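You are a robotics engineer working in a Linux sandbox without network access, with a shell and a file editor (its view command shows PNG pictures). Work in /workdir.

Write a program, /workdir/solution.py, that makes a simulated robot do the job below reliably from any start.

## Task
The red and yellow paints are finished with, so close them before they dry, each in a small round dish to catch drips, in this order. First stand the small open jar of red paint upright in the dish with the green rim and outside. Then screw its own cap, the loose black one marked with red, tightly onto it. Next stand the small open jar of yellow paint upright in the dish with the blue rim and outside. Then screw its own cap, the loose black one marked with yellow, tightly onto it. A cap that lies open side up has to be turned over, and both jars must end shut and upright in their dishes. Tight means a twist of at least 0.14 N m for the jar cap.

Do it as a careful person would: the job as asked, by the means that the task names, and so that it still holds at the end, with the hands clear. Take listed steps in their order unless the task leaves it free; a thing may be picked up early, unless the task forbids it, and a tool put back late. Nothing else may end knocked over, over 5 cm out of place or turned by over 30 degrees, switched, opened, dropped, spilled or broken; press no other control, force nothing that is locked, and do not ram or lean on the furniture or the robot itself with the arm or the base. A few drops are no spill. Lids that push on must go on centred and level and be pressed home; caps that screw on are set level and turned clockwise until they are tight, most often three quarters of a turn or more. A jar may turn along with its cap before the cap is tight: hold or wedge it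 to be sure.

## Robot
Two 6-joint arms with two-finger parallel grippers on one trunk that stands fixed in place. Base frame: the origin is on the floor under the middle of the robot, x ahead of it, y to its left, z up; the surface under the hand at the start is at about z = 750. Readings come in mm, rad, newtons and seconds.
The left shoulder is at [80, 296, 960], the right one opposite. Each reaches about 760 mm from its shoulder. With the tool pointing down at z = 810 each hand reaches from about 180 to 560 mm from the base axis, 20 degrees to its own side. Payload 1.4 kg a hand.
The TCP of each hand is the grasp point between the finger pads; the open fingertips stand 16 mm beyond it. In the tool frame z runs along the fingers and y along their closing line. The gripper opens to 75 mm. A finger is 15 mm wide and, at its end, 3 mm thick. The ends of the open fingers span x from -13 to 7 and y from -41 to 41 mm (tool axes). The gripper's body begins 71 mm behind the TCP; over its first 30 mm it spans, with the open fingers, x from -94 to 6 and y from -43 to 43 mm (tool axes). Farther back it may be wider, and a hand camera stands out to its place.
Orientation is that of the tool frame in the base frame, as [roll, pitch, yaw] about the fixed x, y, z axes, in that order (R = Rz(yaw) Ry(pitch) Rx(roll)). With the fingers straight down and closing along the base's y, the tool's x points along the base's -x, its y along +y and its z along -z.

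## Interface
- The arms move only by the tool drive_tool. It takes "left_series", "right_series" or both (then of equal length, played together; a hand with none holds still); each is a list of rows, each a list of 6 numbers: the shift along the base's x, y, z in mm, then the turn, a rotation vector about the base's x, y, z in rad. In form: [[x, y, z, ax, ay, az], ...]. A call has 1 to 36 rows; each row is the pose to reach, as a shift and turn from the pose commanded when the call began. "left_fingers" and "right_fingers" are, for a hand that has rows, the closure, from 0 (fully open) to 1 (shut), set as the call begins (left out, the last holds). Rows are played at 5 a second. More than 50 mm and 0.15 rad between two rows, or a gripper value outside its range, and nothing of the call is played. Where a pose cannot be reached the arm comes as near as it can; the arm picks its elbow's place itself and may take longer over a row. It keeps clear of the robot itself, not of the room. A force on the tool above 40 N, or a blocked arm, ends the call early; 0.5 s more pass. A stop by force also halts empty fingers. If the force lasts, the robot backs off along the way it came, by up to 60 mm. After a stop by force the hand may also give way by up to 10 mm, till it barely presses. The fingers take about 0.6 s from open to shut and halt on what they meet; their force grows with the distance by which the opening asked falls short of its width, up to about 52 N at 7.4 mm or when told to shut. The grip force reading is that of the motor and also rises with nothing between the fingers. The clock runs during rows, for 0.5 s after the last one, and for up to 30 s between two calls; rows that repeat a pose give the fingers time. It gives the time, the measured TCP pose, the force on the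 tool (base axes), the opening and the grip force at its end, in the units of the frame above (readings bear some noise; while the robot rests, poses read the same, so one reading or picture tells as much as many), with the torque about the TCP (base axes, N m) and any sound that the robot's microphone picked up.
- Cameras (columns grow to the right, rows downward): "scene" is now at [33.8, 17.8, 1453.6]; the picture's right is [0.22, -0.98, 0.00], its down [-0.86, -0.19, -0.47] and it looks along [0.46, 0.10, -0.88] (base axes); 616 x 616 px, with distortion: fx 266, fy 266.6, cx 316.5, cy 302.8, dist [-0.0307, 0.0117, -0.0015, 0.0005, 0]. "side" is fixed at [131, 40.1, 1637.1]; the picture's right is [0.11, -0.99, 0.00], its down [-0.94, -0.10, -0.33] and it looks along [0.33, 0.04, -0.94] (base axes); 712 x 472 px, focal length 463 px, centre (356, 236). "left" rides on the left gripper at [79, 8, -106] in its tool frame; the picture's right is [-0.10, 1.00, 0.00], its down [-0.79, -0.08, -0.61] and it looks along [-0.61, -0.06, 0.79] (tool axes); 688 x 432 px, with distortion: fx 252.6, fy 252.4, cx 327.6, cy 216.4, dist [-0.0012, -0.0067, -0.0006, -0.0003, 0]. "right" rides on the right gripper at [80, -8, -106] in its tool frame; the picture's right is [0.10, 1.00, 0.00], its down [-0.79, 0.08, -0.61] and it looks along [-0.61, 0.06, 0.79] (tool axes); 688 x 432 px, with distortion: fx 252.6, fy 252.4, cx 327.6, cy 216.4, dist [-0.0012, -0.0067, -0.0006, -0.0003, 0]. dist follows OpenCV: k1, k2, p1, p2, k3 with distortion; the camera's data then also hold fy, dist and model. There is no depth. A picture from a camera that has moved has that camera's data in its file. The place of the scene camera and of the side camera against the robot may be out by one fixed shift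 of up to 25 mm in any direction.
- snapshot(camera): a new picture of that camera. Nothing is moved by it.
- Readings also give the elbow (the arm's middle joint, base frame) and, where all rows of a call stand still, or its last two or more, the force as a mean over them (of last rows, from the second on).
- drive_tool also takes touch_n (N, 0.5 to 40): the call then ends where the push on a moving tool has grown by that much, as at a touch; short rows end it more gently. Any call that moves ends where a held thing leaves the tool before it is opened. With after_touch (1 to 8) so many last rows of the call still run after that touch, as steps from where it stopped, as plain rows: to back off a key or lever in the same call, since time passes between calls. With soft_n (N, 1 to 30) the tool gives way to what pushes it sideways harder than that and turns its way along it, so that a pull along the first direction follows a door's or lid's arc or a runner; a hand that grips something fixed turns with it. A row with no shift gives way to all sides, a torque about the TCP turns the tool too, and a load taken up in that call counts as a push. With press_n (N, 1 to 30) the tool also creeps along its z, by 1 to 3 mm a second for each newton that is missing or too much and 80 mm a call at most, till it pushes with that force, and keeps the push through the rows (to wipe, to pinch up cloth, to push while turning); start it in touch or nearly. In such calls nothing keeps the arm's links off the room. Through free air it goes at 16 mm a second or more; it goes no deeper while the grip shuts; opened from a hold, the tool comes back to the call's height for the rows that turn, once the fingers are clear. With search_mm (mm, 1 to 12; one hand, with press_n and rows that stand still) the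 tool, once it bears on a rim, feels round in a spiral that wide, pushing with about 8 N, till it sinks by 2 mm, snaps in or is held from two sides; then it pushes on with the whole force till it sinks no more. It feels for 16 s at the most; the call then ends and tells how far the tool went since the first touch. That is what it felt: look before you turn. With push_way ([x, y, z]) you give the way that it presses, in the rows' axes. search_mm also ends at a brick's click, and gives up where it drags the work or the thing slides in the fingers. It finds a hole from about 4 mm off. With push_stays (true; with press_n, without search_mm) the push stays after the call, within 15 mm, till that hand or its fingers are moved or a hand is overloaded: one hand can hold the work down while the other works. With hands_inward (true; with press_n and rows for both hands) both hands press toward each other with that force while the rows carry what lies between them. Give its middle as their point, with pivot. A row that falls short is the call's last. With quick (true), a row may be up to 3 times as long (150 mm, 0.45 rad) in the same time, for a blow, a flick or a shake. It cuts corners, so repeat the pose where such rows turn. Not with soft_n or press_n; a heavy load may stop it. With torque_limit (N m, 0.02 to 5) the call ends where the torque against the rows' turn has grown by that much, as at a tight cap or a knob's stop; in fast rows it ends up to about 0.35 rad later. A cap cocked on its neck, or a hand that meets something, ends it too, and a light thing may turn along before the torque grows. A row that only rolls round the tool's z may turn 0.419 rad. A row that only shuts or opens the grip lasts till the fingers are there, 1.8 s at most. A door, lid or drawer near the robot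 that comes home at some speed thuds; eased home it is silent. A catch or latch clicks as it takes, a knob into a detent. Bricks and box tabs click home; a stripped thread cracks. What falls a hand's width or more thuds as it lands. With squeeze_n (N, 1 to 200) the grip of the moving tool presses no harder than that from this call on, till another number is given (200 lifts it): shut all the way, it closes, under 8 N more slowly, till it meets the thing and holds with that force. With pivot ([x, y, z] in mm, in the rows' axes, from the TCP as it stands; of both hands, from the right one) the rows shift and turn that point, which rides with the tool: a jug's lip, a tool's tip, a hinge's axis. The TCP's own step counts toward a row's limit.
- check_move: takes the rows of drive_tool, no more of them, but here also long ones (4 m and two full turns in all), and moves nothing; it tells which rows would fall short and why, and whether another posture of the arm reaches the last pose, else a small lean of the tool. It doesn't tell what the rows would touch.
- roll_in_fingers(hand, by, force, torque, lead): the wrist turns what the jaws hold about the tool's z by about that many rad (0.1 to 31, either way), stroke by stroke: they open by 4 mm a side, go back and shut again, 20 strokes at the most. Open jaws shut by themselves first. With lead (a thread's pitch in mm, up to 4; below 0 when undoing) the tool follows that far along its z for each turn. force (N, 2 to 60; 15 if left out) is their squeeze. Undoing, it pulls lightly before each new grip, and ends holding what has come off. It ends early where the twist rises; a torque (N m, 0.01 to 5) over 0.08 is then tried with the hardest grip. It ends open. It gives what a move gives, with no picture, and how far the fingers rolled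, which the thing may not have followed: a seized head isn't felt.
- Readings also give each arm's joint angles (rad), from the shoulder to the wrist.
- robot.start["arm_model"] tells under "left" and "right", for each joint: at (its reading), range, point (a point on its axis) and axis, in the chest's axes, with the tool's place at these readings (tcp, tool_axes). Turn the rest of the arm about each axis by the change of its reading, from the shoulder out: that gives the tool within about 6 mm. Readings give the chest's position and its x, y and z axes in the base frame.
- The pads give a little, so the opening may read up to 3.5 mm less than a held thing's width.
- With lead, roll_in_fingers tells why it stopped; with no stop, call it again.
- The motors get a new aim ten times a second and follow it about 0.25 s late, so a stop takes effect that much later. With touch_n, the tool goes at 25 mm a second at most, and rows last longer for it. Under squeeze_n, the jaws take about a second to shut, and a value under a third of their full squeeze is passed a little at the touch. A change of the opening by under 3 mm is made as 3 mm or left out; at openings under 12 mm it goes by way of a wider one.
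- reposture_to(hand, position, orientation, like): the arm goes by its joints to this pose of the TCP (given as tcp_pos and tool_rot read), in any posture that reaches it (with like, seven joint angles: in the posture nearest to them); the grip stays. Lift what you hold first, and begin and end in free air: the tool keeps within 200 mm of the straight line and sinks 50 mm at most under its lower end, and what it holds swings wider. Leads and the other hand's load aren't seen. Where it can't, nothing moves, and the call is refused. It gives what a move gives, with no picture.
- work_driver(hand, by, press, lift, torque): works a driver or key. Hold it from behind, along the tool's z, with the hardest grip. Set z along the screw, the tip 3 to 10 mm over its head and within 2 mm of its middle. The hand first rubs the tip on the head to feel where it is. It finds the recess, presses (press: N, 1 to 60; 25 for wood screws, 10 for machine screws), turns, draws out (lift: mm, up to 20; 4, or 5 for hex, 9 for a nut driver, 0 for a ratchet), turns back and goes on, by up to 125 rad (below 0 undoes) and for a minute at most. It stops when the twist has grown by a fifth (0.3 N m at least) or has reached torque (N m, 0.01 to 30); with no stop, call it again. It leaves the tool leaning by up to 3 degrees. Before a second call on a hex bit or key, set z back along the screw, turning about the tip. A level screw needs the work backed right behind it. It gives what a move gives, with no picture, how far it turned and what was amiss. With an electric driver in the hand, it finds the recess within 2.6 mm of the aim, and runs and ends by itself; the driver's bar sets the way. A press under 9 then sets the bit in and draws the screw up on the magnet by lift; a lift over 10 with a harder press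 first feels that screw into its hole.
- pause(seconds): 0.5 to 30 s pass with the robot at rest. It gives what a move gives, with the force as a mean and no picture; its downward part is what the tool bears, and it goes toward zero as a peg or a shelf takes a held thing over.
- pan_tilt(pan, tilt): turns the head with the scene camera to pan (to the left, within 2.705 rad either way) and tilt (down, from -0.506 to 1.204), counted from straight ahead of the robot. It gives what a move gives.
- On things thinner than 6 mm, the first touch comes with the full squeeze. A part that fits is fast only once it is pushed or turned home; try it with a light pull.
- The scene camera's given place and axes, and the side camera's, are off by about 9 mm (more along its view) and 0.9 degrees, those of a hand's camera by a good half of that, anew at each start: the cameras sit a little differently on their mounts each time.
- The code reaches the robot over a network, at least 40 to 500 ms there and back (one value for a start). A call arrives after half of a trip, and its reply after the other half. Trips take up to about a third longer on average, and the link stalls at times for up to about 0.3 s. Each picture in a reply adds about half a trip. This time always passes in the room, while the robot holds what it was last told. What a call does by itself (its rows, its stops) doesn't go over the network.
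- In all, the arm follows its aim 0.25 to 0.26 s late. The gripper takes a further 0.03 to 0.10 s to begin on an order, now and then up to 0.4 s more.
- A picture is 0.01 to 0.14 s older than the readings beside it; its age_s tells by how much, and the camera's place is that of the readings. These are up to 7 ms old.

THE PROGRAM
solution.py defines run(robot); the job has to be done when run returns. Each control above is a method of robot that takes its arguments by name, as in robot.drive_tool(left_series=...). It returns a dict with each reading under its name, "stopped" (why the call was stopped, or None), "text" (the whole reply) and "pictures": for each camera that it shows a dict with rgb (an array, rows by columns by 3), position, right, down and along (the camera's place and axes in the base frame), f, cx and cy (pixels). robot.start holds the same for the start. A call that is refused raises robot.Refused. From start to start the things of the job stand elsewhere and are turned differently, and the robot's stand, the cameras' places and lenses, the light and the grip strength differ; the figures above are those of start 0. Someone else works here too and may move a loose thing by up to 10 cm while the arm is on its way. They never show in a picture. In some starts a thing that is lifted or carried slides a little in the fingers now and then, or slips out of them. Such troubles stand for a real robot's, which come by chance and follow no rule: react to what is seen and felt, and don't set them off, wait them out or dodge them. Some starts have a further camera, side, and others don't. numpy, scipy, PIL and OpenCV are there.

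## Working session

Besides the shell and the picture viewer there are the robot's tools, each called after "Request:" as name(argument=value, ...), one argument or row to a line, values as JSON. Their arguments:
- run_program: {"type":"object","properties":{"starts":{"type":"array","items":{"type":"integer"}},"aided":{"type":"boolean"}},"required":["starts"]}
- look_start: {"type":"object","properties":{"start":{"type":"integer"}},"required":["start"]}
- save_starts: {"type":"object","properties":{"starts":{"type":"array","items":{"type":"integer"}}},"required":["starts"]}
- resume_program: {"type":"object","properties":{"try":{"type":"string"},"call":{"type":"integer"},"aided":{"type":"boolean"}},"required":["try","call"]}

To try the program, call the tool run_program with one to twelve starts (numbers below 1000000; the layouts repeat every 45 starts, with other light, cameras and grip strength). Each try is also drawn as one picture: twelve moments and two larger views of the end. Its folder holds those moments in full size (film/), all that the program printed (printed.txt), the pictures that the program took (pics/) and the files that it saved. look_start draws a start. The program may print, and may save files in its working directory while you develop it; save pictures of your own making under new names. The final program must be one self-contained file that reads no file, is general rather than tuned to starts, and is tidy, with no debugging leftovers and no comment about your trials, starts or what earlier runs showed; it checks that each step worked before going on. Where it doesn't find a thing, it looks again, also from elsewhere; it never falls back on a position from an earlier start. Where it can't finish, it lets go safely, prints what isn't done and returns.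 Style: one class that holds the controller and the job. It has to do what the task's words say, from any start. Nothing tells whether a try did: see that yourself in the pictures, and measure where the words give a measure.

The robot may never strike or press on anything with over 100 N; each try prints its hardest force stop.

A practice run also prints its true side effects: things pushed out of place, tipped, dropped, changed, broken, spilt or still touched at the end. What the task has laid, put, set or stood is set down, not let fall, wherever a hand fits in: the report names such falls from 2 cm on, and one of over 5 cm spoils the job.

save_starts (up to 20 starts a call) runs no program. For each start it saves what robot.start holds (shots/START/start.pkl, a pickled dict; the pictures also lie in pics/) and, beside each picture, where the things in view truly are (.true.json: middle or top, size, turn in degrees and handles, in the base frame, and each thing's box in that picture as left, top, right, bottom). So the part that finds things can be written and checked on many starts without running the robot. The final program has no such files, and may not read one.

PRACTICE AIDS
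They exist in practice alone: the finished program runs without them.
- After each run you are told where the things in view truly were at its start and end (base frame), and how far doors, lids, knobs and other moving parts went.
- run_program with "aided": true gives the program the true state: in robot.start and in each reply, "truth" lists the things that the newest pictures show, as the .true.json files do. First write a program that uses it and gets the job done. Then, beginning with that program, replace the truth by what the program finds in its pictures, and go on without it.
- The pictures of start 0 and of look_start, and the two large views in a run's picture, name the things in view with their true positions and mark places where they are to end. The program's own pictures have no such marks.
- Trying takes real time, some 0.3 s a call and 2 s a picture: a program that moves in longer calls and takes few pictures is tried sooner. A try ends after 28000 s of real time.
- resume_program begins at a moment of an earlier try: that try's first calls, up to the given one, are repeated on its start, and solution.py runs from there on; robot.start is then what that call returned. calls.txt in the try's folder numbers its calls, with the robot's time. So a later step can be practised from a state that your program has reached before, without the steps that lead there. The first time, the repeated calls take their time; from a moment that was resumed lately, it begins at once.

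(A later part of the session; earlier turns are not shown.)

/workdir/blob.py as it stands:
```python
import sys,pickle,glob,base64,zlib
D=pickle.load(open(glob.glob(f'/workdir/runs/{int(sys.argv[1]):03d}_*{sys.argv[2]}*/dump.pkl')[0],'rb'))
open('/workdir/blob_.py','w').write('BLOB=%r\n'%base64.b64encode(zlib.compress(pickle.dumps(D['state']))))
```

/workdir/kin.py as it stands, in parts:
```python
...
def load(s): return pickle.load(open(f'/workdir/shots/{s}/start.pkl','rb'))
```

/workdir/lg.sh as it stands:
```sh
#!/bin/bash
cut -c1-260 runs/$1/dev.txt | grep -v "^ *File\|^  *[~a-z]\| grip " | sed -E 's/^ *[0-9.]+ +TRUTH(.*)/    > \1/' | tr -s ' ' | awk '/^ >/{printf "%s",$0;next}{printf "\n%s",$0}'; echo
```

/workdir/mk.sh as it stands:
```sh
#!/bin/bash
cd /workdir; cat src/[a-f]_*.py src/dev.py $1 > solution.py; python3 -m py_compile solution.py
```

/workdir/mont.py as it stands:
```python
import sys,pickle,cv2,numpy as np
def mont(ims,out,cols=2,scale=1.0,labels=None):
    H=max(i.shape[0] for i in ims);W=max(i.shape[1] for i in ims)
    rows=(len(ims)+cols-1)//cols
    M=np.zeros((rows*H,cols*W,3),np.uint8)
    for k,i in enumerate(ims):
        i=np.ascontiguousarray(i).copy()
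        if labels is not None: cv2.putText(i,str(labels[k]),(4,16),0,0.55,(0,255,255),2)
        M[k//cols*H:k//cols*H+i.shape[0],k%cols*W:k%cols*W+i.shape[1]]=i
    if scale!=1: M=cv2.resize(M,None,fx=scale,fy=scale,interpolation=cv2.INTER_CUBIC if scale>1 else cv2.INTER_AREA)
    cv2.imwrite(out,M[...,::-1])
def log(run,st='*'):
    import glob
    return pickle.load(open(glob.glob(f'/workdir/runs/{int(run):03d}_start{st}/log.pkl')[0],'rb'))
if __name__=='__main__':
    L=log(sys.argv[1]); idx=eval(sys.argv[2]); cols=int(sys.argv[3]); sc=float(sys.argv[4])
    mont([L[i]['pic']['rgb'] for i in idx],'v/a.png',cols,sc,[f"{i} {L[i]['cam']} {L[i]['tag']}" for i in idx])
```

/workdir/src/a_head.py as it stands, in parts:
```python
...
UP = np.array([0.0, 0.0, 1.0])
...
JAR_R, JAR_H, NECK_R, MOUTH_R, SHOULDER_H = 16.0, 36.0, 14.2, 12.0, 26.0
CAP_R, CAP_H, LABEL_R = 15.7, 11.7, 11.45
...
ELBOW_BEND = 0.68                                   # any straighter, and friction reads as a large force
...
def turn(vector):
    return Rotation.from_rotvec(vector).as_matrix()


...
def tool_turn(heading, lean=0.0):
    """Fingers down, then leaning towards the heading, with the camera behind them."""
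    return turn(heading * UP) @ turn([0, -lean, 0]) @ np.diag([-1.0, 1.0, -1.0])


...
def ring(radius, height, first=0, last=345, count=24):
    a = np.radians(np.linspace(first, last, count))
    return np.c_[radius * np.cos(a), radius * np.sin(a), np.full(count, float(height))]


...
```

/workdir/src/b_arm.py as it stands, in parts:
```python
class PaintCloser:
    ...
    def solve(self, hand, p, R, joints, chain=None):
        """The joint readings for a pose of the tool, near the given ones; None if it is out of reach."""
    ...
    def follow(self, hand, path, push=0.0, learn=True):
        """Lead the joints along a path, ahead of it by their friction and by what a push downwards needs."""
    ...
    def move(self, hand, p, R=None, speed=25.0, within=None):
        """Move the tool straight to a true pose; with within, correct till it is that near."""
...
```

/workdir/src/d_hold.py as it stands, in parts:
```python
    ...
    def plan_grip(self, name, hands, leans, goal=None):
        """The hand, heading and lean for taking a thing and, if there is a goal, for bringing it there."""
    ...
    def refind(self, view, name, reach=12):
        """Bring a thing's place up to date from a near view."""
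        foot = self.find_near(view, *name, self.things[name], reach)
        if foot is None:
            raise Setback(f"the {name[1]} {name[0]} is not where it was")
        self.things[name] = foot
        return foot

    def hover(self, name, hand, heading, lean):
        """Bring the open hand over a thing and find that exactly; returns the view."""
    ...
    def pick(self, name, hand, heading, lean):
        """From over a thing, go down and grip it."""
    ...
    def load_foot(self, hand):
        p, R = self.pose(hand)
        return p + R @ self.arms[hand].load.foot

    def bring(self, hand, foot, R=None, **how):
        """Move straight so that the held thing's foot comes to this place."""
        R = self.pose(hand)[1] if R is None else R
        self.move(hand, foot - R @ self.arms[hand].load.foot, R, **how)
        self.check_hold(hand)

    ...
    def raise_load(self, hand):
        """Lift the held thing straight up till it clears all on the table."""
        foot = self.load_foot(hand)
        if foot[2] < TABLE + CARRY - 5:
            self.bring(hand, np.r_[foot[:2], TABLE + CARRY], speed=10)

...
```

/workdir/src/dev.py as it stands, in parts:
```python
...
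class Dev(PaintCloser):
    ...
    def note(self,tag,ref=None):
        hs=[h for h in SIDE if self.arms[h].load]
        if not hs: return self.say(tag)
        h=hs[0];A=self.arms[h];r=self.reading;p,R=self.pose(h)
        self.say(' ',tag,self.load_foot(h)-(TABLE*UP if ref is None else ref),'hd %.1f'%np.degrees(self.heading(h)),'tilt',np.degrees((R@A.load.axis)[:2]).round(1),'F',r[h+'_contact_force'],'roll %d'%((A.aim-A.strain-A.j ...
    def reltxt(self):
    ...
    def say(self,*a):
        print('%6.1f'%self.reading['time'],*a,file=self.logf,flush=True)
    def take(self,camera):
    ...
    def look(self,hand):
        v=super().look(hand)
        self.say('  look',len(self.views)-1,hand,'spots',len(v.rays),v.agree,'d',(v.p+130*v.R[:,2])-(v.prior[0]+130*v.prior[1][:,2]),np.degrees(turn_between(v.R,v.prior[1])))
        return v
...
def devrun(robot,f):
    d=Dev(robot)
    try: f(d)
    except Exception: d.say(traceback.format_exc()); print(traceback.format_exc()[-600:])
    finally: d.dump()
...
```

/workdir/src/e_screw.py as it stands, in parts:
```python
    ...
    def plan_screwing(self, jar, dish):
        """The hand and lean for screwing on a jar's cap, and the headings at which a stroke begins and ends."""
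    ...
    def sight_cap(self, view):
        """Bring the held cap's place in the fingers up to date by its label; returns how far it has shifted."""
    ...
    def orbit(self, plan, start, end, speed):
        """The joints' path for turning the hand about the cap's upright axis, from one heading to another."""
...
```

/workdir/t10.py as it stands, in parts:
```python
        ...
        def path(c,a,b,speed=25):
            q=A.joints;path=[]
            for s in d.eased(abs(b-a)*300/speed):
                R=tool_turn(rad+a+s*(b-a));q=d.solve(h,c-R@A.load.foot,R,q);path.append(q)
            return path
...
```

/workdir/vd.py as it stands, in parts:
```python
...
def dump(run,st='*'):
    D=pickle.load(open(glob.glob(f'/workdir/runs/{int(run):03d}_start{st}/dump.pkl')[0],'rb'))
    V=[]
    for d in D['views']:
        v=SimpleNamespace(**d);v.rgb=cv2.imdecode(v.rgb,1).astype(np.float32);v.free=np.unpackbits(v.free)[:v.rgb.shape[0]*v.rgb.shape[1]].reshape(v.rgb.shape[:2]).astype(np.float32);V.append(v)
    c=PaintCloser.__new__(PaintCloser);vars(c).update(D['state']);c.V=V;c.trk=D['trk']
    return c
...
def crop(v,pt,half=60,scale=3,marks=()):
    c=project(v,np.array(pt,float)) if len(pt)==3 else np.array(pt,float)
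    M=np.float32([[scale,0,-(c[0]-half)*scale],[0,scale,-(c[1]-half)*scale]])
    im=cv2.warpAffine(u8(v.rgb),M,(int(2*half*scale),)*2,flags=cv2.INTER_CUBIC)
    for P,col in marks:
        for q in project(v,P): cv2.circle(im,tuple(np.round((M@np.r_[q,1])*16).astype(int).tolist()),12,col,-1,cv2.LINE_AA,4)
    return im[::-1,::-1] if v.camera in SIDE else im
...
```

Request:
run_program(
  starts=[0,10,1,2],
  aided=true,
)

```text
start 0: the program ran to its end; ended at 1419 s after 748 calls; force stops 0; side effects: none; picture: runs/022_start0/film.png
truly, at the start (base frame, mm): 
truly, at the end (base frame, mm): paint jar middle [320.0, 173.0, 776.0], turned -45.0 degrees; mixing dish middle [322.0, 179.0, 765.0], turned 92.0 degrees; paint jar middle [653.0, -14.0, 768.0], turned -90.0 degrees; mixing dish middle [336.0, -50.0, 765.0], turned 176.0 degrees; number block middle [545.0, 392.0, 767.0], turned -78.0 degrees; number block middle [549.0, 454.0, 767.0], turned -95.0 degrees; number block middle [549.0, 330.0, 767.0], turned -93.0 degrees; jar cap middle [305.0, 63.0, 756.0], turned -153.0 degrees; fine brush middle [601.0, -335.0, 759.0], turned 0.0 degrees; thick brush middle [601.0, -357.0, 761.0], turned 0.0 degrees; round brush middle [601.0, -313.0, 760.0], turned 0.0 degrees
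Setback: the red cap does not go onto its jar.
Setback: the red cap does not go onto its jar.
Setback: the red cap does not go onto its jar.
Setback: the red cap does not go onto its jar.
Not done: the red paint is not tightly shut in the green dish.
Not done: the yellow paint is not tightly shut in the blue dish.

start 10: the program ran to its end; ended at 1790 s after 1036 calls; force stops 0; side effects: none; picture: runs/022_start10/film.png
truly, at the start (base frame, mm): 
truly, at the end (base frame, mm): paint jar middle [257.0, 145.0, 776.0], turned -74.0 degrees; mixing dish middle [260.0, 142.0, 765.0], turned -163.0 degrees; paint jar middle [413.0, -101.0, 776.0], turned -52.0 degrees; mixing dish middle [401.0, -106.0, 765.0], turned 37.0 degrees; jar cap middle [257.0, 145.0, 791.0], turned -97.0 degrees; number block middle [499.0, 404.0, 767.0], turned -95.0 degrees; number block middle [495.0, 342.0, 767.0], turned -78.0 degrees; number block middle [499.0, 280.0, 767.0], turned -93.0 degrees; letter block middle [560.0, 410.0, 767.0], turned -83.0 degrees; letter block middle [564.0, 348.0, 767.0], turned -99.0 degrees; fine brush middle [551.0, -385.0, 759.0], turned 0.0 degrees; letter block middle [560.0, 286.0, 767.0], turned -86.0 degrees; round brush middle [551.0, -363.0, 760.0], turned 0.0 degrees; thick brush middle [551.0, -407.0, 761.0], turned 0.0 degrees; crayon middle [530.0, 205.0, 754.0], turned 3.0 degrees; crayon middle [536.0, 181.0, 754.0], turned -4.0 degrees
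The red paint is shut and stands in its dish.
Setback: the yellow cap does not go onto its jar.
Setback: the yellow cap does not go onto its jar.
Setback: the yellow cap does not go onto its jar.
Setback: the yellow cap does not go onto its jar.
Not done: the yellow paint is not tightly shut in the blue dish.

start 1: the program ran to its end; ended at 1458 s after 744 calls; force stops 0; side effects: none; picture: runs/022_start1/film.png
truly, at the start (base frame, mm): 
truly, at the end (base frame, mm): paint jar middle [407.0, 109.0, 776.0], turned -54.0 degrees; mixing dish middle [406.0, 112.0, 765.0], turned 51.0 degrees; paint jar middle [653.0, -65.0, 768.0], turned -90.0 degrees; mixing dish middle [331.0, -142.0, 765.0], turned -130.0 degrees; number block middle [549.0, 404.0, 767.0], turned -95.0 degrees; number block middle [545.0, 342.0, 767.0], turned -78.0 degrees; number block middle [549.0, 280.0, 767.0], turned -93.0 degrees; fine brush middle [601.0, -385.0, 759.0], turned 0.0 degrees; round brush middle [601.0, -363.0, 760.0], turned 0.0 degrees; thick brush middle [601.0, -407.0, 761.0], turned 0.0 degrees
Setback: the red cap does not go onto its jar.
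Setback: the red cap does not go onto its jar.
Setback: the red cap does not go onto its jar.
Setback: the red cap does not go onto its jar.
Not done: the red paint is not tightly shut in the green dish.
Not done: the yellow paint is not tightly shut in the blue dish.

start 2: the program ran to its end; ended at 1706 s after 786 calls; force stops 0; side effects: none; picture: runs/022_start2/film.png
truly, at the start (base frame, mm): 
truly, at the end (base frame, mm): paint jar middle [391.0, 80.0, 776.0], turned -50.0 degrees; mixing dish middle [392.0, 81.0, 765.0], turned -169.0 degrees; paint jar middle [653.0, -65.0, 768.0], turned -90.0 degrees; mixing dish middle [297.0, -137.0, 765.0], turned 115.0 degrees; number block middle [549.0, 404.0, 767.0], turned -95.0 degrees; number block middle [545.0, 342.0, 767.0], turned -78.0 degrees; number block middle [549.0, 280.0, 767.0], turned -93.0 degrees; jar cap middle [297.0, 41.0, 756.0], turned -176.0 degrees; fine brush middle [601.0, -385.0, 759.0], turned 0.0 degrees; letter block middle [610.0, 410.0, 767.0], turned -83.0 degrees; round brush middle [601.0, -363.0, 760.0], turned 0.0 degrees; thick brush middle [601.0, -407.0, 761.0], turned 0.0 degrees; letter block middle [614.0, 348.0, 767.0], turned -99.0 degrees
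Setback: the red cap does not go onto its jar.
Setback: the red cap does not go onto its jar.
Setback: the red cap does not go onto its jar.
Setback: the red cap does not go onto its jar.
Not done: the red paint is not tightly shut in the green dish.
Not done: the yellow paint is not tightly shut in the blue dish.
```

```bash
cd /workdir; grep -v "look\|find_within" runs/022_start0/dev.txt | cut -c1-140 | sed -n 18,62p; echo; grep  "above\|down\|before\|after\|press\|turned" runs/022_start10/dev.txt | grep -v set_down | cut -c1-190 | head -48
```

```text
 231.2 plan_grip [('cap', 'red')] -> ['left', np.float64(-0.7605677962816783), np.float64(0.0)] cpu 0.0
 243.6 refind [('cap', 'red')] -> [321.74  51.35 750.  ] cpu 0.0
 246.3 refind [('cap', 'red')] -> [321.76  51.34 750.  ] cpu 0.0
 251.0 pick [('cap', 'red'), 'left', np.float64(-0.7605677962816783), np.float64(0.0)] -> None cpu 0.3
 251.0 sight_cap [] -> 1.2339244079134037 cpu 0.0
 262.9 sight_cap [] -> 0.1317615691736826 cpu 0.0
 262.9 refind [('jar', 'red')] -> [331.15 177.54 758.  ] cpu 0.0
 269.8   above [ 0.39 -0.09  2.85] hd 55.8 tilt [-0.1 -0.1] F [-1.1, 0.3, 1.2] roll 1 31.3 
 271.8   down [ 0.44 -0.33  0.1 ] hd 55.8 tilt [0. 0.] F [-0.7, -0.8, 6.7] roll 2 31.3 
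 275.9 sight_cap [] -> 0.0 cpu 0.0
 275.9 refind [('jar', 'red')] -> [331.18 177.11 758.  ] cpu 0.0
 286.4   above [-1.01 -0.51  3.14] hd 55.7 tilt [ 0.  -0.1] F [-1.9, 1.5, 1.2] roll 0 31.3 
 288.6   down [-1.02 -0.2   0.21] hd 55.8 tilt [ 0.1 -0.1] F [-2.5, 1.0, 6.2] roll 0 31.3 
 292.6 sight_cap [] -> 0.0 cpu 0.0
 292.6 refind [('jar', 'red')] -> [330.35 176.98 758.  ] cpu 0.0
 303.2   above [ 1.07 -0.43  3.75] hd 55.6 tilt [-0.4 -0. ] F [4.0, -1.2, -0.1] roll 10 31.3 
 305.5   down [-0.46 -0.25  0.05] hd 56.0 tilt [-0.4 -0.2] F [-1.7, 2.2, 5.7] roll 1 31.3 
 311.6 sight_cap [] -> 0.0 cpu 0.0
 311.6 refind [('jar', 'red')] -> [330.73 176.55 758.  ] cpu 0.0
 322.1   above [ 0.96 -0.51  3.91] hd 55.5 tilt [-0.   0.1] F [-0.5, 0.0, 0.6] roll 0 31.3 
 324.3   down [-0.08 -0.08 -0.07] hd 55.5 tilt [-0.2  0. ] F [1.0, 0.5, 6.3] roll 0 31.3 
 328.4 sight_cap [] -> 0.0 cpu 0.0
 328.4 refind [('jar', 'red')] -> [330.82 176.58 758.  ] cpu 0.0
 339.3   above [-1.3   1.46  2.68] hd 55.7 tilt [ 0.3 -0.2] F [-0.9, -1.4, 1.9] roll 3 31.3 
 341.3   down [-1.76 -0.22 -0.15] hd 55.5 tilt [ 0.4 -0.1] F [1.9, 0.6, 6.6] roll 2 31.3 
 345.4 sight_cap [] -> 0.0 cpu 0.0
 345.4 refind [('jar', 'red')] -> [331.2  176.36 758.  ] cpu 0.0
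 352.1   above [ 0.04 -0.49  2.74] hd 55.5 tilt [-0.  -0.1] F [-2.2, 0.1, 0.7] roll -1 31.3 
 354.1   down [-0.27  0.44  0.  ] hd 55.6 tilt [ 0.  -0.1] F [1.5, 0.2, 6.8] roll 1 31.3 
 358.2 sight_cap [] -> 0.0 cpu 0.0
 358.2 refind [('jar', 'red')] -> [331.1  176.22 758.  ] cpu 0.0
 361.5   above [-0.12  0.22  3.4 ] hd 55.7 tilt [-0.1 -0.3] F [0.6, -1.0, 1.9] roll 1 31.3 
 363.7   down [-0.49 -0.65  0.15] hd 55.7 tilt [-0.  -0.1] F [-0.7, 0.8, 6.0] roll 0 31.3 
 367.8 sight_cap [] -> 0.04166666666666649 cpu 0.0
 367.8 refind [('jar', 'red')] -> [331.07 175.87 758.  ] cpu 0.0
 377.6   above [0.28 0.09 2.86] hd 55.6 tilt [ 0.2 -0.2] F [-3.0, 0.8, 0.6] roll 4 31.3 
 379.6   down [ 0.44 -0.17 -0.1 ] hd 55.7 tilt [-0.1 -0.1] F [1.0, -0.2, 7.1] roll 2 31.3 
 383.6 sight_cap [] -> 0.04166666666666649 cpu 0.0
 383.6 refind [('jar', 'red')] -> [331.35 175.59 758.  ] cpu 0.0
 393.5   above [-0.22  0.51  2.31] hd 55.4 tilt [-0.1 -0.2] F [-2.8, 0.0, 0.1] roll 2 31.3 
 395.5   down [ 1.13 -0.51  0.05] hd 55.4 tilt [-0.3 -0.1] F [1.0, -0.4, 6.7] roll 1 31.3 
 399.6 sight_cap [] -> 0.04166666666666649 cpu 0.0
 399.6 refind [('jar', 'red')] -> [330.98 175.59 758.  ] cpu 0.0
 410.3   above [ 1.84 -0.7   3.86] hd 55.9 tilt [-0.4 -0. ] F [2.6, -1.6, -0.3] roll 1 31.3 
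 412.5   down [ 1.25 -0.1   0.14] hd 56.0 tilt [-0.4  0.1] F [0.4, -0.8, 5.8] roll 2 31.3 

 265.8   above [-0.4   0.35  2.66] hd 43.0 tilt [0.2 0.1] F [2.4, -1.7, -0.5] roll -1 30.9 
 267.8   down [-1.2  -0.4  -0.16] hd 43.0 tilt [0.5 0.3] F [-0.9, 0.7, 7.3] roll -2 30.9 
 277.2   above [ 0.32 -0.23  2.79] hd 43.1 tilt [0.1 0.2] F [-0.1, 0.8, -0.4] roll -2 30.9 
 279.1   down [ 0.72 -0.   -0.03] hd 43.1 tilt [0.  0.2] F [-0.5, 0.2, 8.0] roll -1 30.9 
 293.7   above [-0.11 -0.25  3.16] hd 43.4 tilt [0.6 0.3] F [-2.8, 0.4, 0.5] roll -1 30.9 
 295.9   down [ 0.59 -0.87 -0.14] hd 43.3 tilt [0.2 0.4] F [-1.9, 0.7, 7.2] roll -1 30.9 
 310.9   above [0.3  0.04 3.23] hd 43.4 tilt [0.3 0.2] F [1.8, -0.7, -0.8] roll 0 30.9 
 313.0   down [-0.14  0.48 -0.27] hd 43.7 tilt [0.3 0.3] F [-1.1, -0.6, 8.0] roll -1 30.9 
 323.2   above [-0.05 -0.51  3.04] hd 43.1 tilt [0.3 0.2] F [-0.8, 0.2, -0.5] roll -3 30.9 
 325.3   down [-0.77 -0.7  -0.06] hd 43.2 tilt [0.3 0.4] F [-1.5, 1.5, 7.6] roll -4 30.9 
 333.6   above [-0.28  0.15  2.5 ] hd 43.5 tilt [0.4 0.3] F [0.6, -0.3, -0.3] roll 1 30.9 
 335.5   down [-0.63 -0.25 -0.01] hd 43.5 tilt [0.1 0.2] F [-1.2, 1.9, 8.6] roll -1 30.9 
 342.6   above [0.4  0.18 3.4 ] hd 43.4 tilt [0.2 0.2] F [-1.1, -0.8, 2.7] roll -6 30.9 
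 344.8   down [-0.65 -0.51 -0.1 ] hd 43.3 tilt [0.3 0.4] F [-0.6, 0.8, 6.3] roll -5 30.9 
 351.9   above [-0.14  0.38  2.58] hd 43.5 tilt [0.3 0. ] F [0.2, 0.6, 2.1] roll -6 30.9 
 353.9   down [-0.66  0.21 -0.03] hd 43.4 tilt [0.3 0.2] F [-1.2, 0.8, 6.4] roll -4 30.9 
 362.8   above [ 0.31 -0.34  2.91] hd 43.2 tilt [0.2 0.5] F [2.8, -0.9, -1.4] roll -3 30.9 
 364.8   down [-0.32 -0.07 -0.21] hd 42.9 tilt [0.2 0.5] F [0.3, -0.2, 7.9] roll 0 30.9 
 378.1   above [0.19 0.39 3.37] hd 43.5 tilt [ 0.2 -0.1] F [-0.3, 0.7, -1.6] roll -4 30.9 
 380.2   down [-0.52 -0.25 -5.86] hd 43.3 tilt [0.4 0.3] F [0.9, 0.5, 1.8] roll -1 30.9 
 382.0   down [-0.23  0.16 -6.16] hd 43.4 tilt [0.4 0.3] F [0.0, 0.0, 7.7] roll -1 30.9 
 382.0   before [262.34 146.15  37.91] hd 43.5 tilt [0.3 0.3] F [0.0, 0.0, 7.7] roll -2 30.9 v38 REL -58 c 256,142,794 y-89 t0 i 260,142,765 y-161 t0 j 256,142,776 y-31 t0
 390.9   turned [262.54 145.45  37.25] hd -116.4 tilt [0.1 0. ] F [1.7, -2.0, 4.2] roll -8 30.9 
 392.0   after [262.05 145.09  37.69] hd -116.5 tilt [-0.1 -0.1] F [1.4, -1.7, -0.8] roll -10 30.9 v39 REL 153 c 256,142,793 y112 t0 i 260,142,765 y-162 t0 j 257,142,776 y-41 t0
 410.3   before [263.36 146.38  36.53] hd 43.7 tilt [-0.1  0.2] F [1.2, 0.4, -0.5] roll 1 31.4 v41 REL 153 c 257,142,793 y112 t0 i 260,142,765 y-162 t0 j 257,142,776 y-41 t0
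 419.1   turned [261.45 145.34  35.37] hd -116.4 tilt [0.6 0.5] F [1.6, -1.3, 4.7] roll -10 31.2 
 420.3   after [261.8  146.14  36.24] hd -116.7 tilt [0.4 0. ] F [0.9, -0.9, -2.2] roll -7 31.2 v42 REL 6 c 256,144,792 y-48 t0 i 260,142,765 y-162 t0 j 256,144,777 y-54 t0
 435.3   before [263.75 146.57  35.63] hd 43.7 tilt [-0.2  0.1] F [-3.0, 1.8, 1.8] roll 0 31.4 v44 REL 6 c 257,143,791 y-48 t0 i 260,142,765 y-162 t0 j 257,143,776 y-54 t0
 444.2   turned [260.67 147.28  35.62] hd -116.1 tilt [0.8 0.3] F [1.4, -1.9, 5.7] roll -13 31.4 
 445.4   after [262.08 146.18  36.13] hd -116.7 tilt [0.2 0. ] F [-1.0, 1.5, 0.3] roll -10 31.4 v45 REL 1 c 257,143,791 y152 t0 i 260,142,765 y-162 t0 j 257,143,776 y151 t0
 462.3   before [263.35 147.26  35.06] hd 43.0 tilt [-0.  -0.1] F [1.9, -1.0, -0.9] roll -3 31.1 v47 REL 1 c 257,143,791 y152 t0 i 260,142,765 y-162 t0 j 257,143,776 y151 t0
 471.2   turned [262.55 146.64  34.89] hd -116.0 tilt [0.4 0.4] F [2.1, -1.8, 3.8] roll -15 31.1 
 472.4   after [262.76 146.12  35.75] hd -116.5 tilt [0.1 0.2] F [2.1, -1.4, -1.1] roll -11 31.1 v48 REL 0 c 257,144,791 y-8 t0 i 260,142,765 y-162 t0 j 258,144,776 y-8 t0
 485.6   before [264.18 147.27  34.72] hd -14.2 tilt [0.1 0.2] F [-1.2, -0.9, -0.1] roll -6 31.2 v50 REL 1 c 258,143,791 y-8 t0 i 260,142,765 y-162 t0 j 257,143,776 y-9 t0
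 486.9   press [264.37 148.    33.09] hd -14.3 tilt [ 0.1 -0.2] F [-0.2, -0.5, 25.0] roll -6 31.2 
 488.0   press 30.7 [262.95 149.32  32.07] hd -14.3 tilt [ 0.3 -0.4] F [-0.6, -1.4, 28.3] roll -5 31.2 
 491.4   turned [259.23 149.08  30.98] hd -57.8 tilt [ 1.1 -0.1] F [1.1, 0.7, 30.7] roll -22 31.2 
 492.8   after [263.19 148.02  34.95] hd -58.9 tilt [ 0.4 -0.1] F [0.3, -1.0, -2.4] roll -5 31.2 v51 REL -22 c 257,145,791 y-52 t0 i 260,142,765 y-163 t0 j 257,145,776 y-30 t0
 503.4   before [262.99 148.31  35.25] hd -13.9 tilt [-0.  -0.1] F [-0.9, 0.2, -0.3] roll -1 31.4 v53 REL -22 c 257,144,791 y-52 t0 i 260,142,765 y-163 t0 j 257,144,776 y-30 t0
 504.6   press [263.56 149.55  33.46] hd -13.8 tilt [-0.1 -0.5] F [-1.6, 0.8, 26.0] roll -2 31.4 
 505.8   press 29.5 [262.44 150.15  32.05] hd -13.8 tilt [ 0.2 -0.5] F [-0.6, -0.6, 29.5] roll -2 31.4 
 509.2   turned [258.87 150.97  31.35] hd -57.7 tilt [ 1.  -0.3] F [0.1, 0.8, 30.1] roll -22 31.4 
 510.5   after [261.79 148.73  35.53] hd -58.9 tilt [ 0.2 -0.2] F [-1.3, 1.4, -0.6] roll -9 31.4 v54 REL -23 c 256,146,791 y-97 t0 i 260,142,765 y-163 t0 j 256,146,776 y-74 t0
 702.4   above [2.72 0.32 4.09] hd 109.9 tilt [-0.4 -0.8] F [5.2, 4.1, -0.9] roll -1 31.0 
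 704.5   down [0.7  0.62 0.05] hd 110.3 tilt [-0.3 -0.6] F [-2.1, -1.8, 3.9] roll 1 31.0 
 715.9   above [-0.41  0.03  2.99] hd 109.7 tilt [ 0.3 -0.8] F [1.1, 1.5, 0.8] roll 5 31.0 
 717.9   down [-0.08  0.4  -0.08] hd 109.7 tilt [-0.1 -0.7] F [-0.8, -0.6, 3.3] roll 3 31.0 
 725.9   above [ 0.45 -0.05  2.79] hd 109.7 tilt [ 0.2 -0.6] F [-0.8, -1.0, 1.8] roll 2 31.0 
```

```bash
cd /workdir; cat > pk.py <<'E'
from vd import *
import re,vd
def raw(run,st):
    D=pickle.load(open(glob.glob(f'/workdir/runs/{int(run):03d}_start{st}/dump.pkl')[0],'rb'));return D
def unpack(d):
    v=SimpleNamespace(**d);v.rgb=cv2.imdecode(v.rgb,1).astype(np.float32);v.free=np.unpackbits(v.free)[:v.rgb.shape[0]*v.rgb.shape[1]].reshape(v.rgb.shape[:2]).astype(np.float32);return v
def refinds(run,st):
    k=None
    for l in open(glob.glob(f'/workdir/runs/{run:03d}_start{st}/dev.txt')[0]):
        m=re.search(r'look (\d+)',l)
        if m:k=int(m.group(1))
        m=re.search(r"refind \[\('(\w+)', '(\w+)'\)\] -> \[(.*?)\]",l)
        if m: yield k,(m.group(1),m.group(2)),np.array(m.group(3).split(),float)
if __name__=='__main__':
  ims=[]
  for st in (0,1,2,10):
    D=raw(22,st);out={}
    for k,n,foot in refinds(22,st):
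        d=D['views'][k]
        if n[0]!='jar' or not d['load']:continue
        R=d['R']@d['mount'][1].T;p=d['p']-R@d['mount'][0];L=d['load'];cap=p+R@(L.foot+6*L.axis)
        T={t['name'][-3:]:np.array(t['centre'],float) for t in d['truth'] if np.linalg.norm(np.array(t['centre'])[:2]-foot[:2])<30}
        if 'cap' in T and 'jar' in T:
            e=((T['cap']-T['jar'])-(cap-foot-18*UP))@R
            if n not in out:
                v=unpack(d);ims.append(crop(v,foot+50*UP,70,3.2,[(foot+ring(NECK_R,36,count=36),(0,255,0)),(foot+ring(MOUTH_R,36,count=36),(0,255,255)),(foot+ring(JAR_R,0),(0,0,255)),(p+(L.foot+ring(CAP_R,0))@R.T,(255,0,255)),(p+(L.foot+ring(LABEL_R,-CAP_H))@R.T,(255,255,0))]))
            out.setdefault(n,[]).append(np.r_[e,L.foot])
    for n,e in out.items(): print(st,n,len(e),np.mean(e,0),np.std(e,0)[:3],[np.mean(e[i:i+12],0)[:3] for i in range(0,len(e),12)])
  mont(ims,'v/a.png',4,1)
E
./py pk.py
```

```text
0 ('jar', 'red') 48 [ 0.68 -0.45  0.5  -0.84 -0.22 18.06] [0.43 0.36 0.49] [array([ 0.68, -0.44,  0.54]), array([ 0.82, -0.44,  0.17]), array([ 0.45, -0.39,  1.11]), array([ 0.78, -0.55,  0.19])]
1 ('jar', 'red') 48 [ 0.43 -0.64  0.15 -0.6   0.08 18.04] [0.47 0.44 0.41] [array([ 0.51, -0.6 , -0.21]), array([ 0.33, -0.78,  0.09]), array([ 0.55, -0.67,  0.16]), array([ 0.33, -0.51,  0.56])]
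2 ('jar', 'red') 48 [ 1.11 -0.43 -0.31 -0.13 -0.18 18.18] [0.88 0.67 0.69] [array([ 2.31,  0.17, -1.31]), array([ 0.73, -0.77,  0.11]), array([ 0.97, -0.66, -0.38]), array([ 0.42, -0.48,  0.33])]
10 ('jar', 'red') 10 [ 0.54 -0.83  0.29  0.03 -0.26 18.59] [0.24 0.41 0.31] [array([ 0.54, -0.83,  0.29])]
10 ('jar', 'yellow') 48 [ 0.29 -0.32  0.04 -0.93  0.48 16.61] [0.46 0.46 0.4 ] [array([ 0.08, -0.43,  0.42]), array([0.03, 0.02, 0.15]), array([ 0.64, -0.5 , -0.33]), array([ 0.42, -0.35, -0.09])]
```

View /workdir/v/a.png

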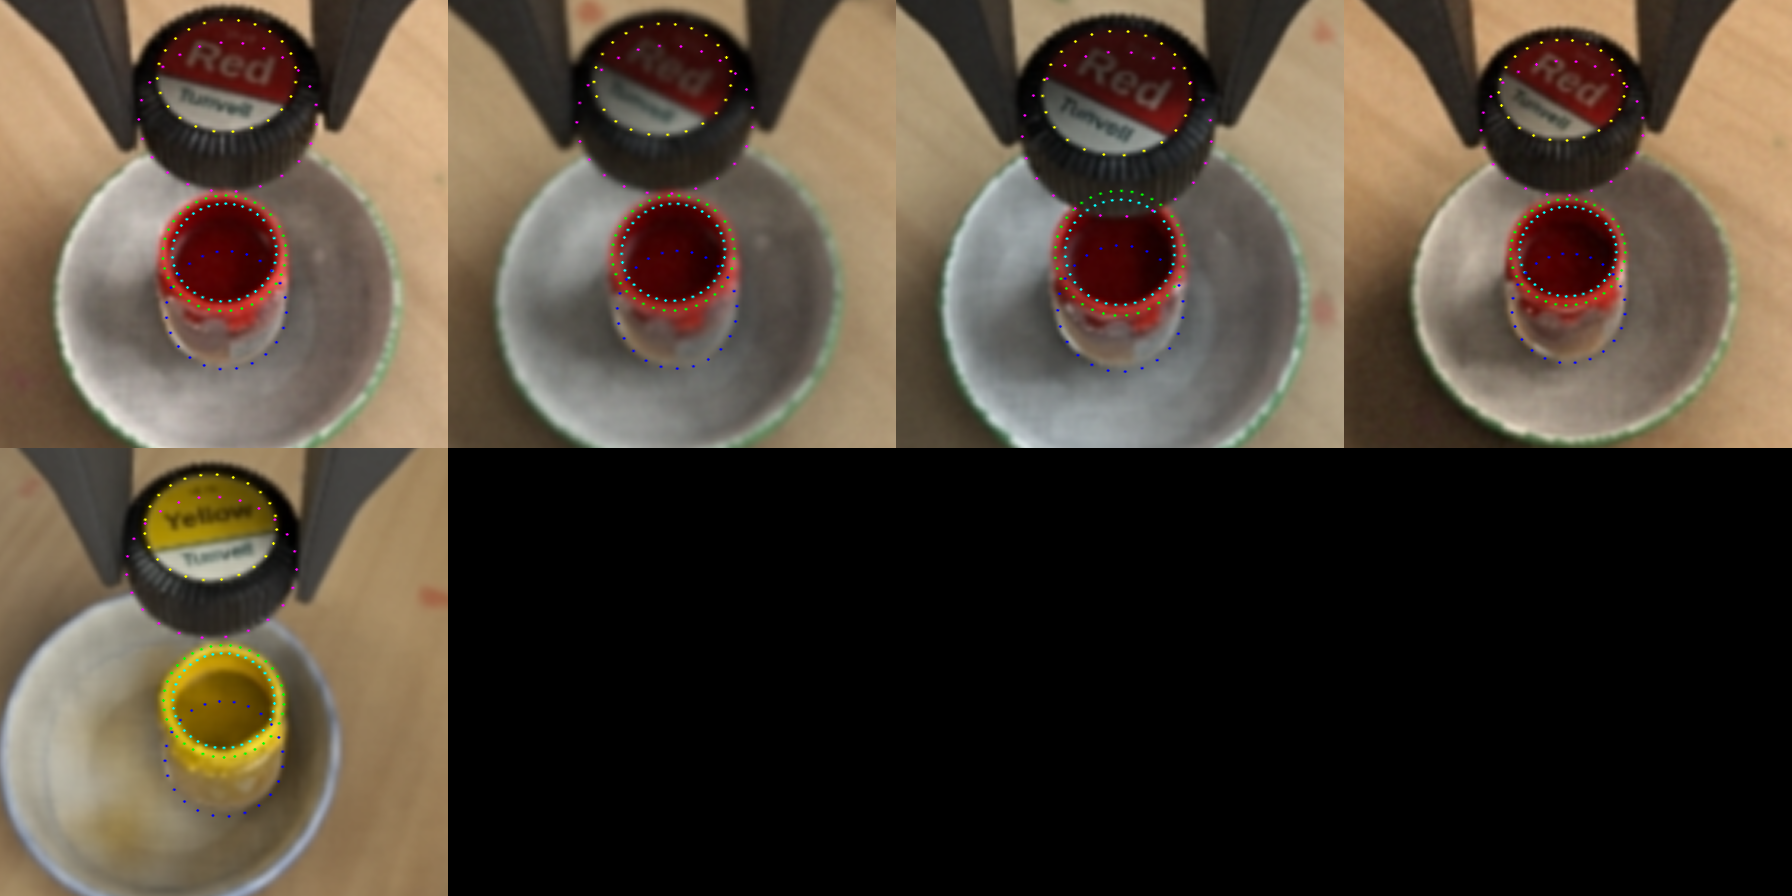

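```bash
cd /workdir; for r in 012 013; do echo == $r; ./lg.sh ${r}_start0 | grep -v "look\|refind\|plan" | cut -c1-250 | head -24; done; cat t3.py | tail -22
```

```text
== 012

 229.2 pick [('cap', 'red'), 'left', np.float64(-0.6762987140886572), np.float64(0.0)] -> None cpu 0.8
 255.7 above foot [-1.28 -1.8 39.23] head 74.3 tilt [0.4 0.68] F [3.3, 0.5, 0.4] T [-0.13, 0.05, -0.01] lag [ 2.59 -12.7 6.23 -14.18 21.93 6.17] 31.0
 257.9 z 35 foot [-2.3 -2.88 37.32] head 74.4 tilt [0.81 1.03] F [-1.7, 1.3, 3.0] T [-0.12, 0.1, 0.02] lag [ 3. 11.77 11.75 -26.88 29.76 5.18] 31.0
 259.6 z 33 foot [-3.08 -4.04 35.89] head 74.4 tilt [0.91 1.17] F [1.9, 0.7, 4.1] T [-0.16, 0.01, -0.05] lag [ 0.45 13.34 11.56 -29.27 32.69 2.81] 31.0
 261.4 z 31 foot [-2.35 -2.6 35.79] head 74.6 tilt [0.91 1.16] F [-0.1, -1.2, 7.7] T [0.08, -0.07, 0.02] lag [ -1.92 17.46 15.08 -37.05 32.53 5.04] 31.0
 263.2 z 29 foot [-2.89 -4.26 35.69] head 74.4 tilt [0.91 1.17] F [-1.8, 1.6, 8.0] T [-0.14, -0.05, -0.06] lag [ -0.3 22.11 17.83 -44.32 32.69 2.34] 31.0
 265.2 z 27 foot [-2.33 -2.93 35.81] head 74.6 tilt [0.82 1.24] F [-1.5, -0.2, 8.8] T [0.03, -0.07, -0.05] lag [ -2.41 28.96 18.46 -50.04 33.33 3.47] 31.0
 267.2 z 25 foot [-2.48 -4.08 35.45] head 74.3 tilt [0.62 1.24] F [-3.4, 2.4, 10.7] T [0.12, -0.07, -0.02] lag [ 0.39 34.9 18.55 -52.66 32.48 4.67] 31.0
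 270.3 turn foot [-4.63 0.44 35.4 ] head 57.5 tilt [1.21 0.06] F [-3.4, 0.3, 8.0] T [0.0, -0.22, 0.07] lag [ 3.34 7.44 -6.92 -8.53 16.75 -8.02] 31.0
 273.5 turn foot [-3.08 4.78 35.67] head 34.7 tilt [ 1.11 -0.91] F [-2.5, 1.7, 9.3] T [-0.01, -0.28, 0.07] lag [ 8.66 6.66 -1.71 -15.95 1.9 -4.19] 31.0
 276.6 turn foot [-0.57 4.19 35.51] head 11.9 tilt [ 0.44 -0.68] F [-1.0, 2.9, 8.9] T [0.01, -0.07, 0.03] lag [ 10.43 8.62 -5.16 -20.4 -12.66 -4.8 ] 31.0
 279.8 turn foot [ 0.81 1.57 35.47] head -11.1 tilt [ 0.21 -0.36] F [2.8, 0.4, 6.1] T [0.0, -0.01, 0.01] lag [ 7.48 -15.58 -2.73 -17.37 -7.3 -5.75] 31.0
 282.2 turn foot [ 2.57 4.38 35.53] head -19.7 tilt [0.07 0.09] F [7.0, 0.9, 7.2] T [-0.28, 0.74, 0.81] lag [ 51.19 -25.73 29.21 -19.95 -1.16 -213.55] 31.0
 285.1 turn foot [ 3.4 7.19 35.51] head -22.6 tilt [-0.1 -0. ] F [4.0, 2.1, 6.7] T [-0.16, 0.85, 0.86] lag [ 92.85 -56.67 75.8 -34.18 12.45 -520.12] 31.0
 289.6 turn foot [ 1.73 10.89 35.35] head -26.7 tilt [ 0.43 -0.15] F [5.4, 1.3, 7.3] T [-0.16, 0.76, 0.8] lag [ 119.89 -100.94 138.38 -62.62 14.37 -822.2 ] 31.0
== 013

 229.2 pick [('cap', 'red'), 'left', np.float64(-0.6762987140886572), np.float64(0.0)] -> None cpu 0.7
 244.7 above foot [-0.11 -0.47 39.26] head 74.2 tilt [0.04 0.14] F [3.1, -0.4, -2.1] T [0.02, -0.03, -0.02] lag [ 1. -12. 6. -3. -7. -1.] 31.0 > jar [322, 183, 776] y-42 t0 | dish [322, 179, 765] y91 t0 | cap [324, 184, 803] y-72 t0
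 246.7 down foot [-2.27 -0.1 32.6 ] head 74.3 tilt [0.68 0.29] F [-0.9, 0.4, 2.0] T [0.0, 0.02, -0.04] lag [ 3. 4. 5. -5. -1. 1.] 31.0 > jar [322, 183, 776] y-42 t0 | dish [322, 179, 765] y91 t0 | cap [322, 183, 796] y-72 t0
 248.3 press foot [-3.74 0.82 29.75] head 74.2 tilt [0.42 0.13] F [1.1, 0.0, 3.6] T [0.14, -0.07, 0.04] lag [ 3. -15. 5. -4. -5. 1.] 31.0 > jar [320, 184, 776] y-42 t0 | dish [322, 179, 765] y91 t0 | cap [320, 184, 794] y-72 t0
 249.9 press foot [-3.69 0.92 29.68] head 74.2 tilt [0.29 0.15] F [3.0, -1.4, 5.5] T [0.15, -0.06, 0.04] lag [ 3. -14. 14. -15. -5. 1.] 31.0 > jar [320, 184, 776] y-42 t0 | dish [322, 179, 765] y91 t0 | cap [320, 184, 794] y-72 t0
 252.6 turn foot [-4.49 1.71 29.42] head 52.2 tilt [0.85 0.22] F [-1.7, 1.8, 8.6] T [0.12, -0.23, 0.06] lag [ 6. 2. 2. -6. -1. -9.] 31.0 > jar [320, 184, 776] y-45 t0 | dish [322, 179, 765] y91 t0 | cap [320, 184, 794] y-94 t1
 255.7 turn foot [-4.35 2.29 29.1 ] head 29.1 tilt [ 0.63 -0.13] F [-2.0, 2.1, 9.4] T [-0.04, -0.18, 0.05] lag [ 5. 4. -0. -3. 3. -7.] 31.0 > jar [319, 184, 776] y-48 t0 | dish [322, 179, 765] y91 t0 | cap [319, 184, 793] y-117 t0
 258.6 turn foot [-4.55 2.47 29.07] head 6.3 tilt [ 0.61 -0.39] F [0.2, 0.5, 8.7] T [-0.01, -0.15, 0.05] lag [ 4. 4. -0. -12. 1. -11.] 31.0 > jar [319, 184, 776] y-49 t0 | dish [322, 179, 765] y91 t0 | cap [319, 184, 793] y-139 t0
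 261.6 turn foot [-4.3 2.52 28.85] head -16.8 tilt [ 0.29 -0.19] F [2.1, 0.3, 5.8] T [0.01, -0.09, 0.04] lag [ 5. -12. 4. -3. -7. -6.] 31.0 > jar [319, 184, 776] y-50 t0 | dish [322, 179, 765] y91 t0 | cap [318, 184, 793] y-163 t0
 264.8 turn foot [-4.25 2.32 29.01] head -39.5 tilt [ 0.19 -0.14] F [0.6, 0.0, 5.1] T [0.01, -0.03, 0.03] lag [ 5. -11. 4. -3. -5. -9.] 31.0 > jar [318, 184, 776] y-53 t0 | dish [322, 179, 765] y91 t0 | cap [318, 184, 793] y175 t0
 267.8 turn foot [-4.02 2.08 28.7 ] head -62.5 tilt [ 0.26 -0.16] F [3.2, -1.5, 5.4] T [0.03, -0.09, 0.06] lag [ 6. -14. 8. -5. -3. -7.] 31.0 > jar [318, 184, 776] y-54 t0 | dish [322, 179, 765] y91 t0 | cap [318, 184, 793] y152 t0
 270.8 turn foot [-4.46 1.93 28.23] head -85.7 tilt [-0.14 -0.44] F [1.4, -0.1, 5.4] T [0.0, 0.0, 0.06] lag [ -0. -12. 3. 0. -1. -9.] 31.0 > jar [318, 184, 776] y-56 t0 | dish [322, 179, 765] y91 t0 | cap [318, 184, 793] y128 t0
def run(robot):
    def f(d):
        h='left';A=d.arms[h]
        d.travel(h,np.array([380,120,850.]),tool_turn(-0.4))
        P=np.array(A.aim_pose[0]);q0=A.aim.copy()
        def st(tag,r):
            d.say('%-8s'%tag,'cmd',P-A.aim_pose[0],'err',np.array(r[h+'_tcp_pos'])-P,'q',(np.array(r[h+'_joint angles'])[JOINTS]-q0)*1000,r[h+'_contact_force'])
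        st('start',d.reading)
        for k in range(5): st('pause',robot.pause(seconds=0.5))
        for k in range(6): st('zero',robot.drive_tool(left_series=[[0]*6]))
        for k in range(3): st('zero10',robot.drive_tool(left_series=[[0]*6]*10))
        for ax in(2,0,1):
            for s in[1]*10+[-1]*16:
                v=np.zeros(6);v[ax]=s*1.5;P=P+v[:3]
                st('step%d'%ax,robot.drive_tool(left_series=[v.tolist()]))
            for k in range(2): st('pause',robot.pause(seconds=1))
    devrun(robot,f)
```

```bash
cd /workdir; python3 blob.py 11 start0; cat > t11.py <<'E'
def run(robot):
    def f(d):
        cap,jar,dish=('cap','red'),('jar','red'),('dish','green');d.things[jar][2]=758
        for a in d.arms.values(): a.limits[2,0]=ELBOW_BEND
        plan=d.plan_screwing(jar,dish);hand=plan.hand
        heading=d.plan_grip(cap,[hand],[0])[1]
        d.hover(cap,hand,heading,0.0);d.pick(cap,hand,heading,0.0);d.sight_cap(d.take(hand));d.raise_load(hand)
        d.bring(hand,d.load_foot(hand)+25*UP,speed=15)
        R,load,A=tool_turn(plan.first,plan.lean),d.arms[hand].load,d.arms[hand]
        ahead=turn(plan.first*UP)@[1,0,0]
        for off in((0,0),(2,0),(-2,0),(0,2),(0,-2),(1.5,1.5),(-1.5,-1.5),(0,0)):
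            d.bring(hand,d.things[jar]+(JAR_H+55)*UP,R,speed=18,within=1.5)
            v=d.look(hand);d.sight_cap(v)
            rim=d.refind(v,jar)+JAR_H*UP+turn(plan.first*UP)@[*off,0]
            def at(tilt,s,h):
                Rt=tool_turn(plan.first,plan.lean+np.radians(tilt))
                return rim-(14.5+s)*ahead-h*UP+Rt@R.T@(14.5*ahead)-Rt@load.foot,Rt
            def tr(tag):
                d.take(hand);d.note(tag+' '+d.reltxt(),rim)
            def run(keys,n):
                q=A.joints;path=[]
                for a,b in zip(keys,keys[1:]):
                    for s in np.linspace(0,1,n+1)[1:]:
                        q=d.solve(hand,*at(*(np.array(a)+s*(np.array(b)-a))),q);path.append(q)
                d.follow(hand,path,learn=False)
            d.move(hand,*at(20,4,-4),speed=12,within=1.2);d.say('OFF',off)
            run([(20,4,-4),(20,4,3)],3);tr('low')
            run([(20,4,3),(20,-0.5,3.3)],3);tr('hook')
            run([(20,-0.5,3.3),(11,-2,3.6),(4,-3,4),(0,-2.5,5.5)],4);tr('level')
            run([(0,-2.5,5.5),(0,-2,11)],3);tr('down')
            d.bring(hand,d.load_foot(hand)+18*UP,R,speed=5)
    devrun(robot,f)
E
./mk.sh "blob_.py t11.py"
```

```text
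(no output)
```

Request:
resume_program(
  try="011_start0",
  call=95,
  aided=true,
)

```text
start 0: the program ran to its end; ended at 263 s after 30 calls; force stops 0; side effects: jar red/cap is still touched; picture: runs/023_start0/film.png
truly, at the start (base frame, mm): 
truly, at the end (base frame, mm): paint jar middle [322.0, 184.0, 837.0], turned -41.0 degrees; mixing dish middle [322.0, 179.0, 765.0], turned 91.0 degrees; paint jar middle [653.0, -14.0, 768.0], turned -90.0 degrees; mixing dish middle [295.0, -136.0, 765.0], turned 180.0 degrees; jar cap middle [322.0, 184.0, 854.0], turned -66.0 degrees; crayon middle [580.0, 207.0, 754.0], turned 2.0 degrees; crayon middle [586.0, 183.0, 754.0], turned -2.0 degrees; crayon middle [580.0, 255.0, 754.0], turned 3.0 degrees; crayon middle [586.0, 231.0, 754.0], turned -4.0 degrees; number block middle [549.0, 330.0, 767.0], turned -93.0 degrees; number block middle [545.0, 392.0, 767.0], turned -78.0 degrees; jar cap middle [613.0, 94.0, 756.0], turned 30.0 degrees; letter block middle [610.0, 336.0, 767.0], turned -86.0 degrees; jar cap middle [660.0, 106.0, 756.0], turned -40.0 degrees; number block middle [549.0, 454.0, 767.0], turned -95.0 degrees; jar cap middle [569.0, -76.0, 783.0], turned -55.0 degrees
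Traceback (most recent call last):
  File "solution.py", line 1357, in devrun
    try: f(d)
         ~^^^
  File "solution.py", line 1384, in f
    rim=d.refind(v,jar)+JAR_H*UP+turn(plan.first*UP)@[*off,0]
        ~~~~~~~~^^^^^^^
  File "solution.py", line 1364, in g
    r=getattr(PaintCloser,n)(self,*a,**k)
  File "solution.py", line 949, in refind
    raise Setback(f"the {name[1]} {name[0]} is not where it was")
<run_path>.Setback: the red jar is not where it was
```

```bash
cd /workdir; grep -v "look\|refind\|plan\|sight" runs/023_start0/dev.txt | cut -c1-220 | head
```

```text
 230.3 pick [('cap', 'red'), 'left', np.float64(-0.6762987140886572), 0.0] -> None cpu 0.4
 250.3 OFF (0, 0)
 251.7   low v4 REL -23 c 319,177,801 y-65 t20 i 322,179,765 y91 t0 j 322,183,776 y-42 t0 [-2.86 -1.71  2.15] hd 56.2 tilt [-10.9 -16.4] F [0.4, -0.1, 1.5] roll -4 31.0 
 253.3   hook v5 REL -23 c 322,178,801 y-65 t19 i 322,179,765 y91 t0 j 323,183,776 y-42 t0 [ 0.61 -1.25  1.77] hd 56.2 tilt [-10.5 -16.1] F [-3.2, 0.5, 0.7] roll -9 31.0 
 256.7   level v6 REL -26 c 324,185,794 y-67 t0 i 322,179,765 y91 t0 j 324,185,776 y-41 t0 [ 1.19  3.29 -5.34] hd 56.1 tilt [0.4 0. ] F [-3.0, 0.1, 0.1] roll -4 31.0 
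 258.3   down v7 REL -26 c 324,185,794 y-67 t0 i 322,179,765 y91 t0 j 324,185,776 y-41 t0 [ 0.92  2.74 -5.44] hd 55.7 tilt [0.3 0.1] F [0.0, 0.2, 7.3] roll 0 31.0 
 262.7 Traceback (most recent call last):
  File "solution.py", line 1357, in devrun
    try: f(d)
         ~^^^
```

```bash
cd /workdir; python3 - <<'E'
s=open('t11.py').read()
s=s.replace("hand=plan.hand\n","hand=plan.hand;plan.first-=0.5\n").replace("((0,0),(2,0)","((2,0)")
s=s.replace("            d.bring(hand,d.load_foot(hand)+18*UP,R,speed=5)","            d.follow(hand,d.orbit(plan,plan.first,plan.first+0.6,25),push=3,learn=False);d.bring(hand,d.load_foot(hand)+18*UP,speed=5);tr('off')")
open('t11.py','w').write(s)
E
./mk.sh "blob_.py t11.py"
```

```text
(no output)
```

Request:
resume_program(
  try="011_start0",
  call=95,
  aided=true,
)

```text
start 0: the program ran to its end; ended at 264 s after 30 calls; force stops 0; side effects: jar red/cap is still touched; picture: runs/024_start0/film.png
truly, at the start (base frame, mm): 
truly, at the end (base frame, mm): paint jar middle [323.0, 183.0, 837.0], turned -46.0 degrees; mixing dish middle [322.0, 179.0, 765.0], turned 91.0 degrees; paint jar middle [653.0, -14.0, 768.0], turned -90.0 degrees; mixing dish middle [295.0, -136.0, 765.0], turned 180.0 degrees; jar cap middle [323.0, 183.0, 855.0], turned -95.0 degrees; crayon middle [580.0, 207.0, 754.0], turned 2.0 degrees; crayon middle [586.0, 183.0, 754.0], turned -2.0 degrees; crayon middle [580.0, 255.0, 754.0], turned 3.0 degrees; crayon middle [586.0, 231.0, 754.0], turned -4.0 degrees; number block middle [549.0, 330.0, 767.0], turned -93.0 degrees; number block middle [545.0, 392.0, 767.0], turned -78.0 degrees; jar cap middle [613.0, 94.0, 756.0], turned 30.0 degrees; letter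 block middle [610.0, 336.0, 767.0], turned -86.0 degrees; jar cap middle [660.0, 106.0, 756.0], turned -40.0 degrees; jar cap middle [569.0, -76.0, 783.0], turned -55.0 degrees; number block middle [549.0, 454.0, 767.0], turned -95.0 degrees
Traceback (most recent call last):
  File "solution.py", line 1357, in devrun
    try: f(d)
         ~^^^
  File "solution.py", line 1384, in f
    rim=d.refind(v,jar)+JAR_H*UP+turn(plan.first*UP)@[*off,0]
        ~~~~~~~~^^^^^^^
  File "solution.py", line 1364, in g
    r=getattr(PaintCloser,n)(self,*a,**k)
  File "solution.py", line 949, in refind
    raise Setback(f"the {name[1]} {name[0]} is not where it was")
<run_path>.Setback: the red jar is not where it was
```

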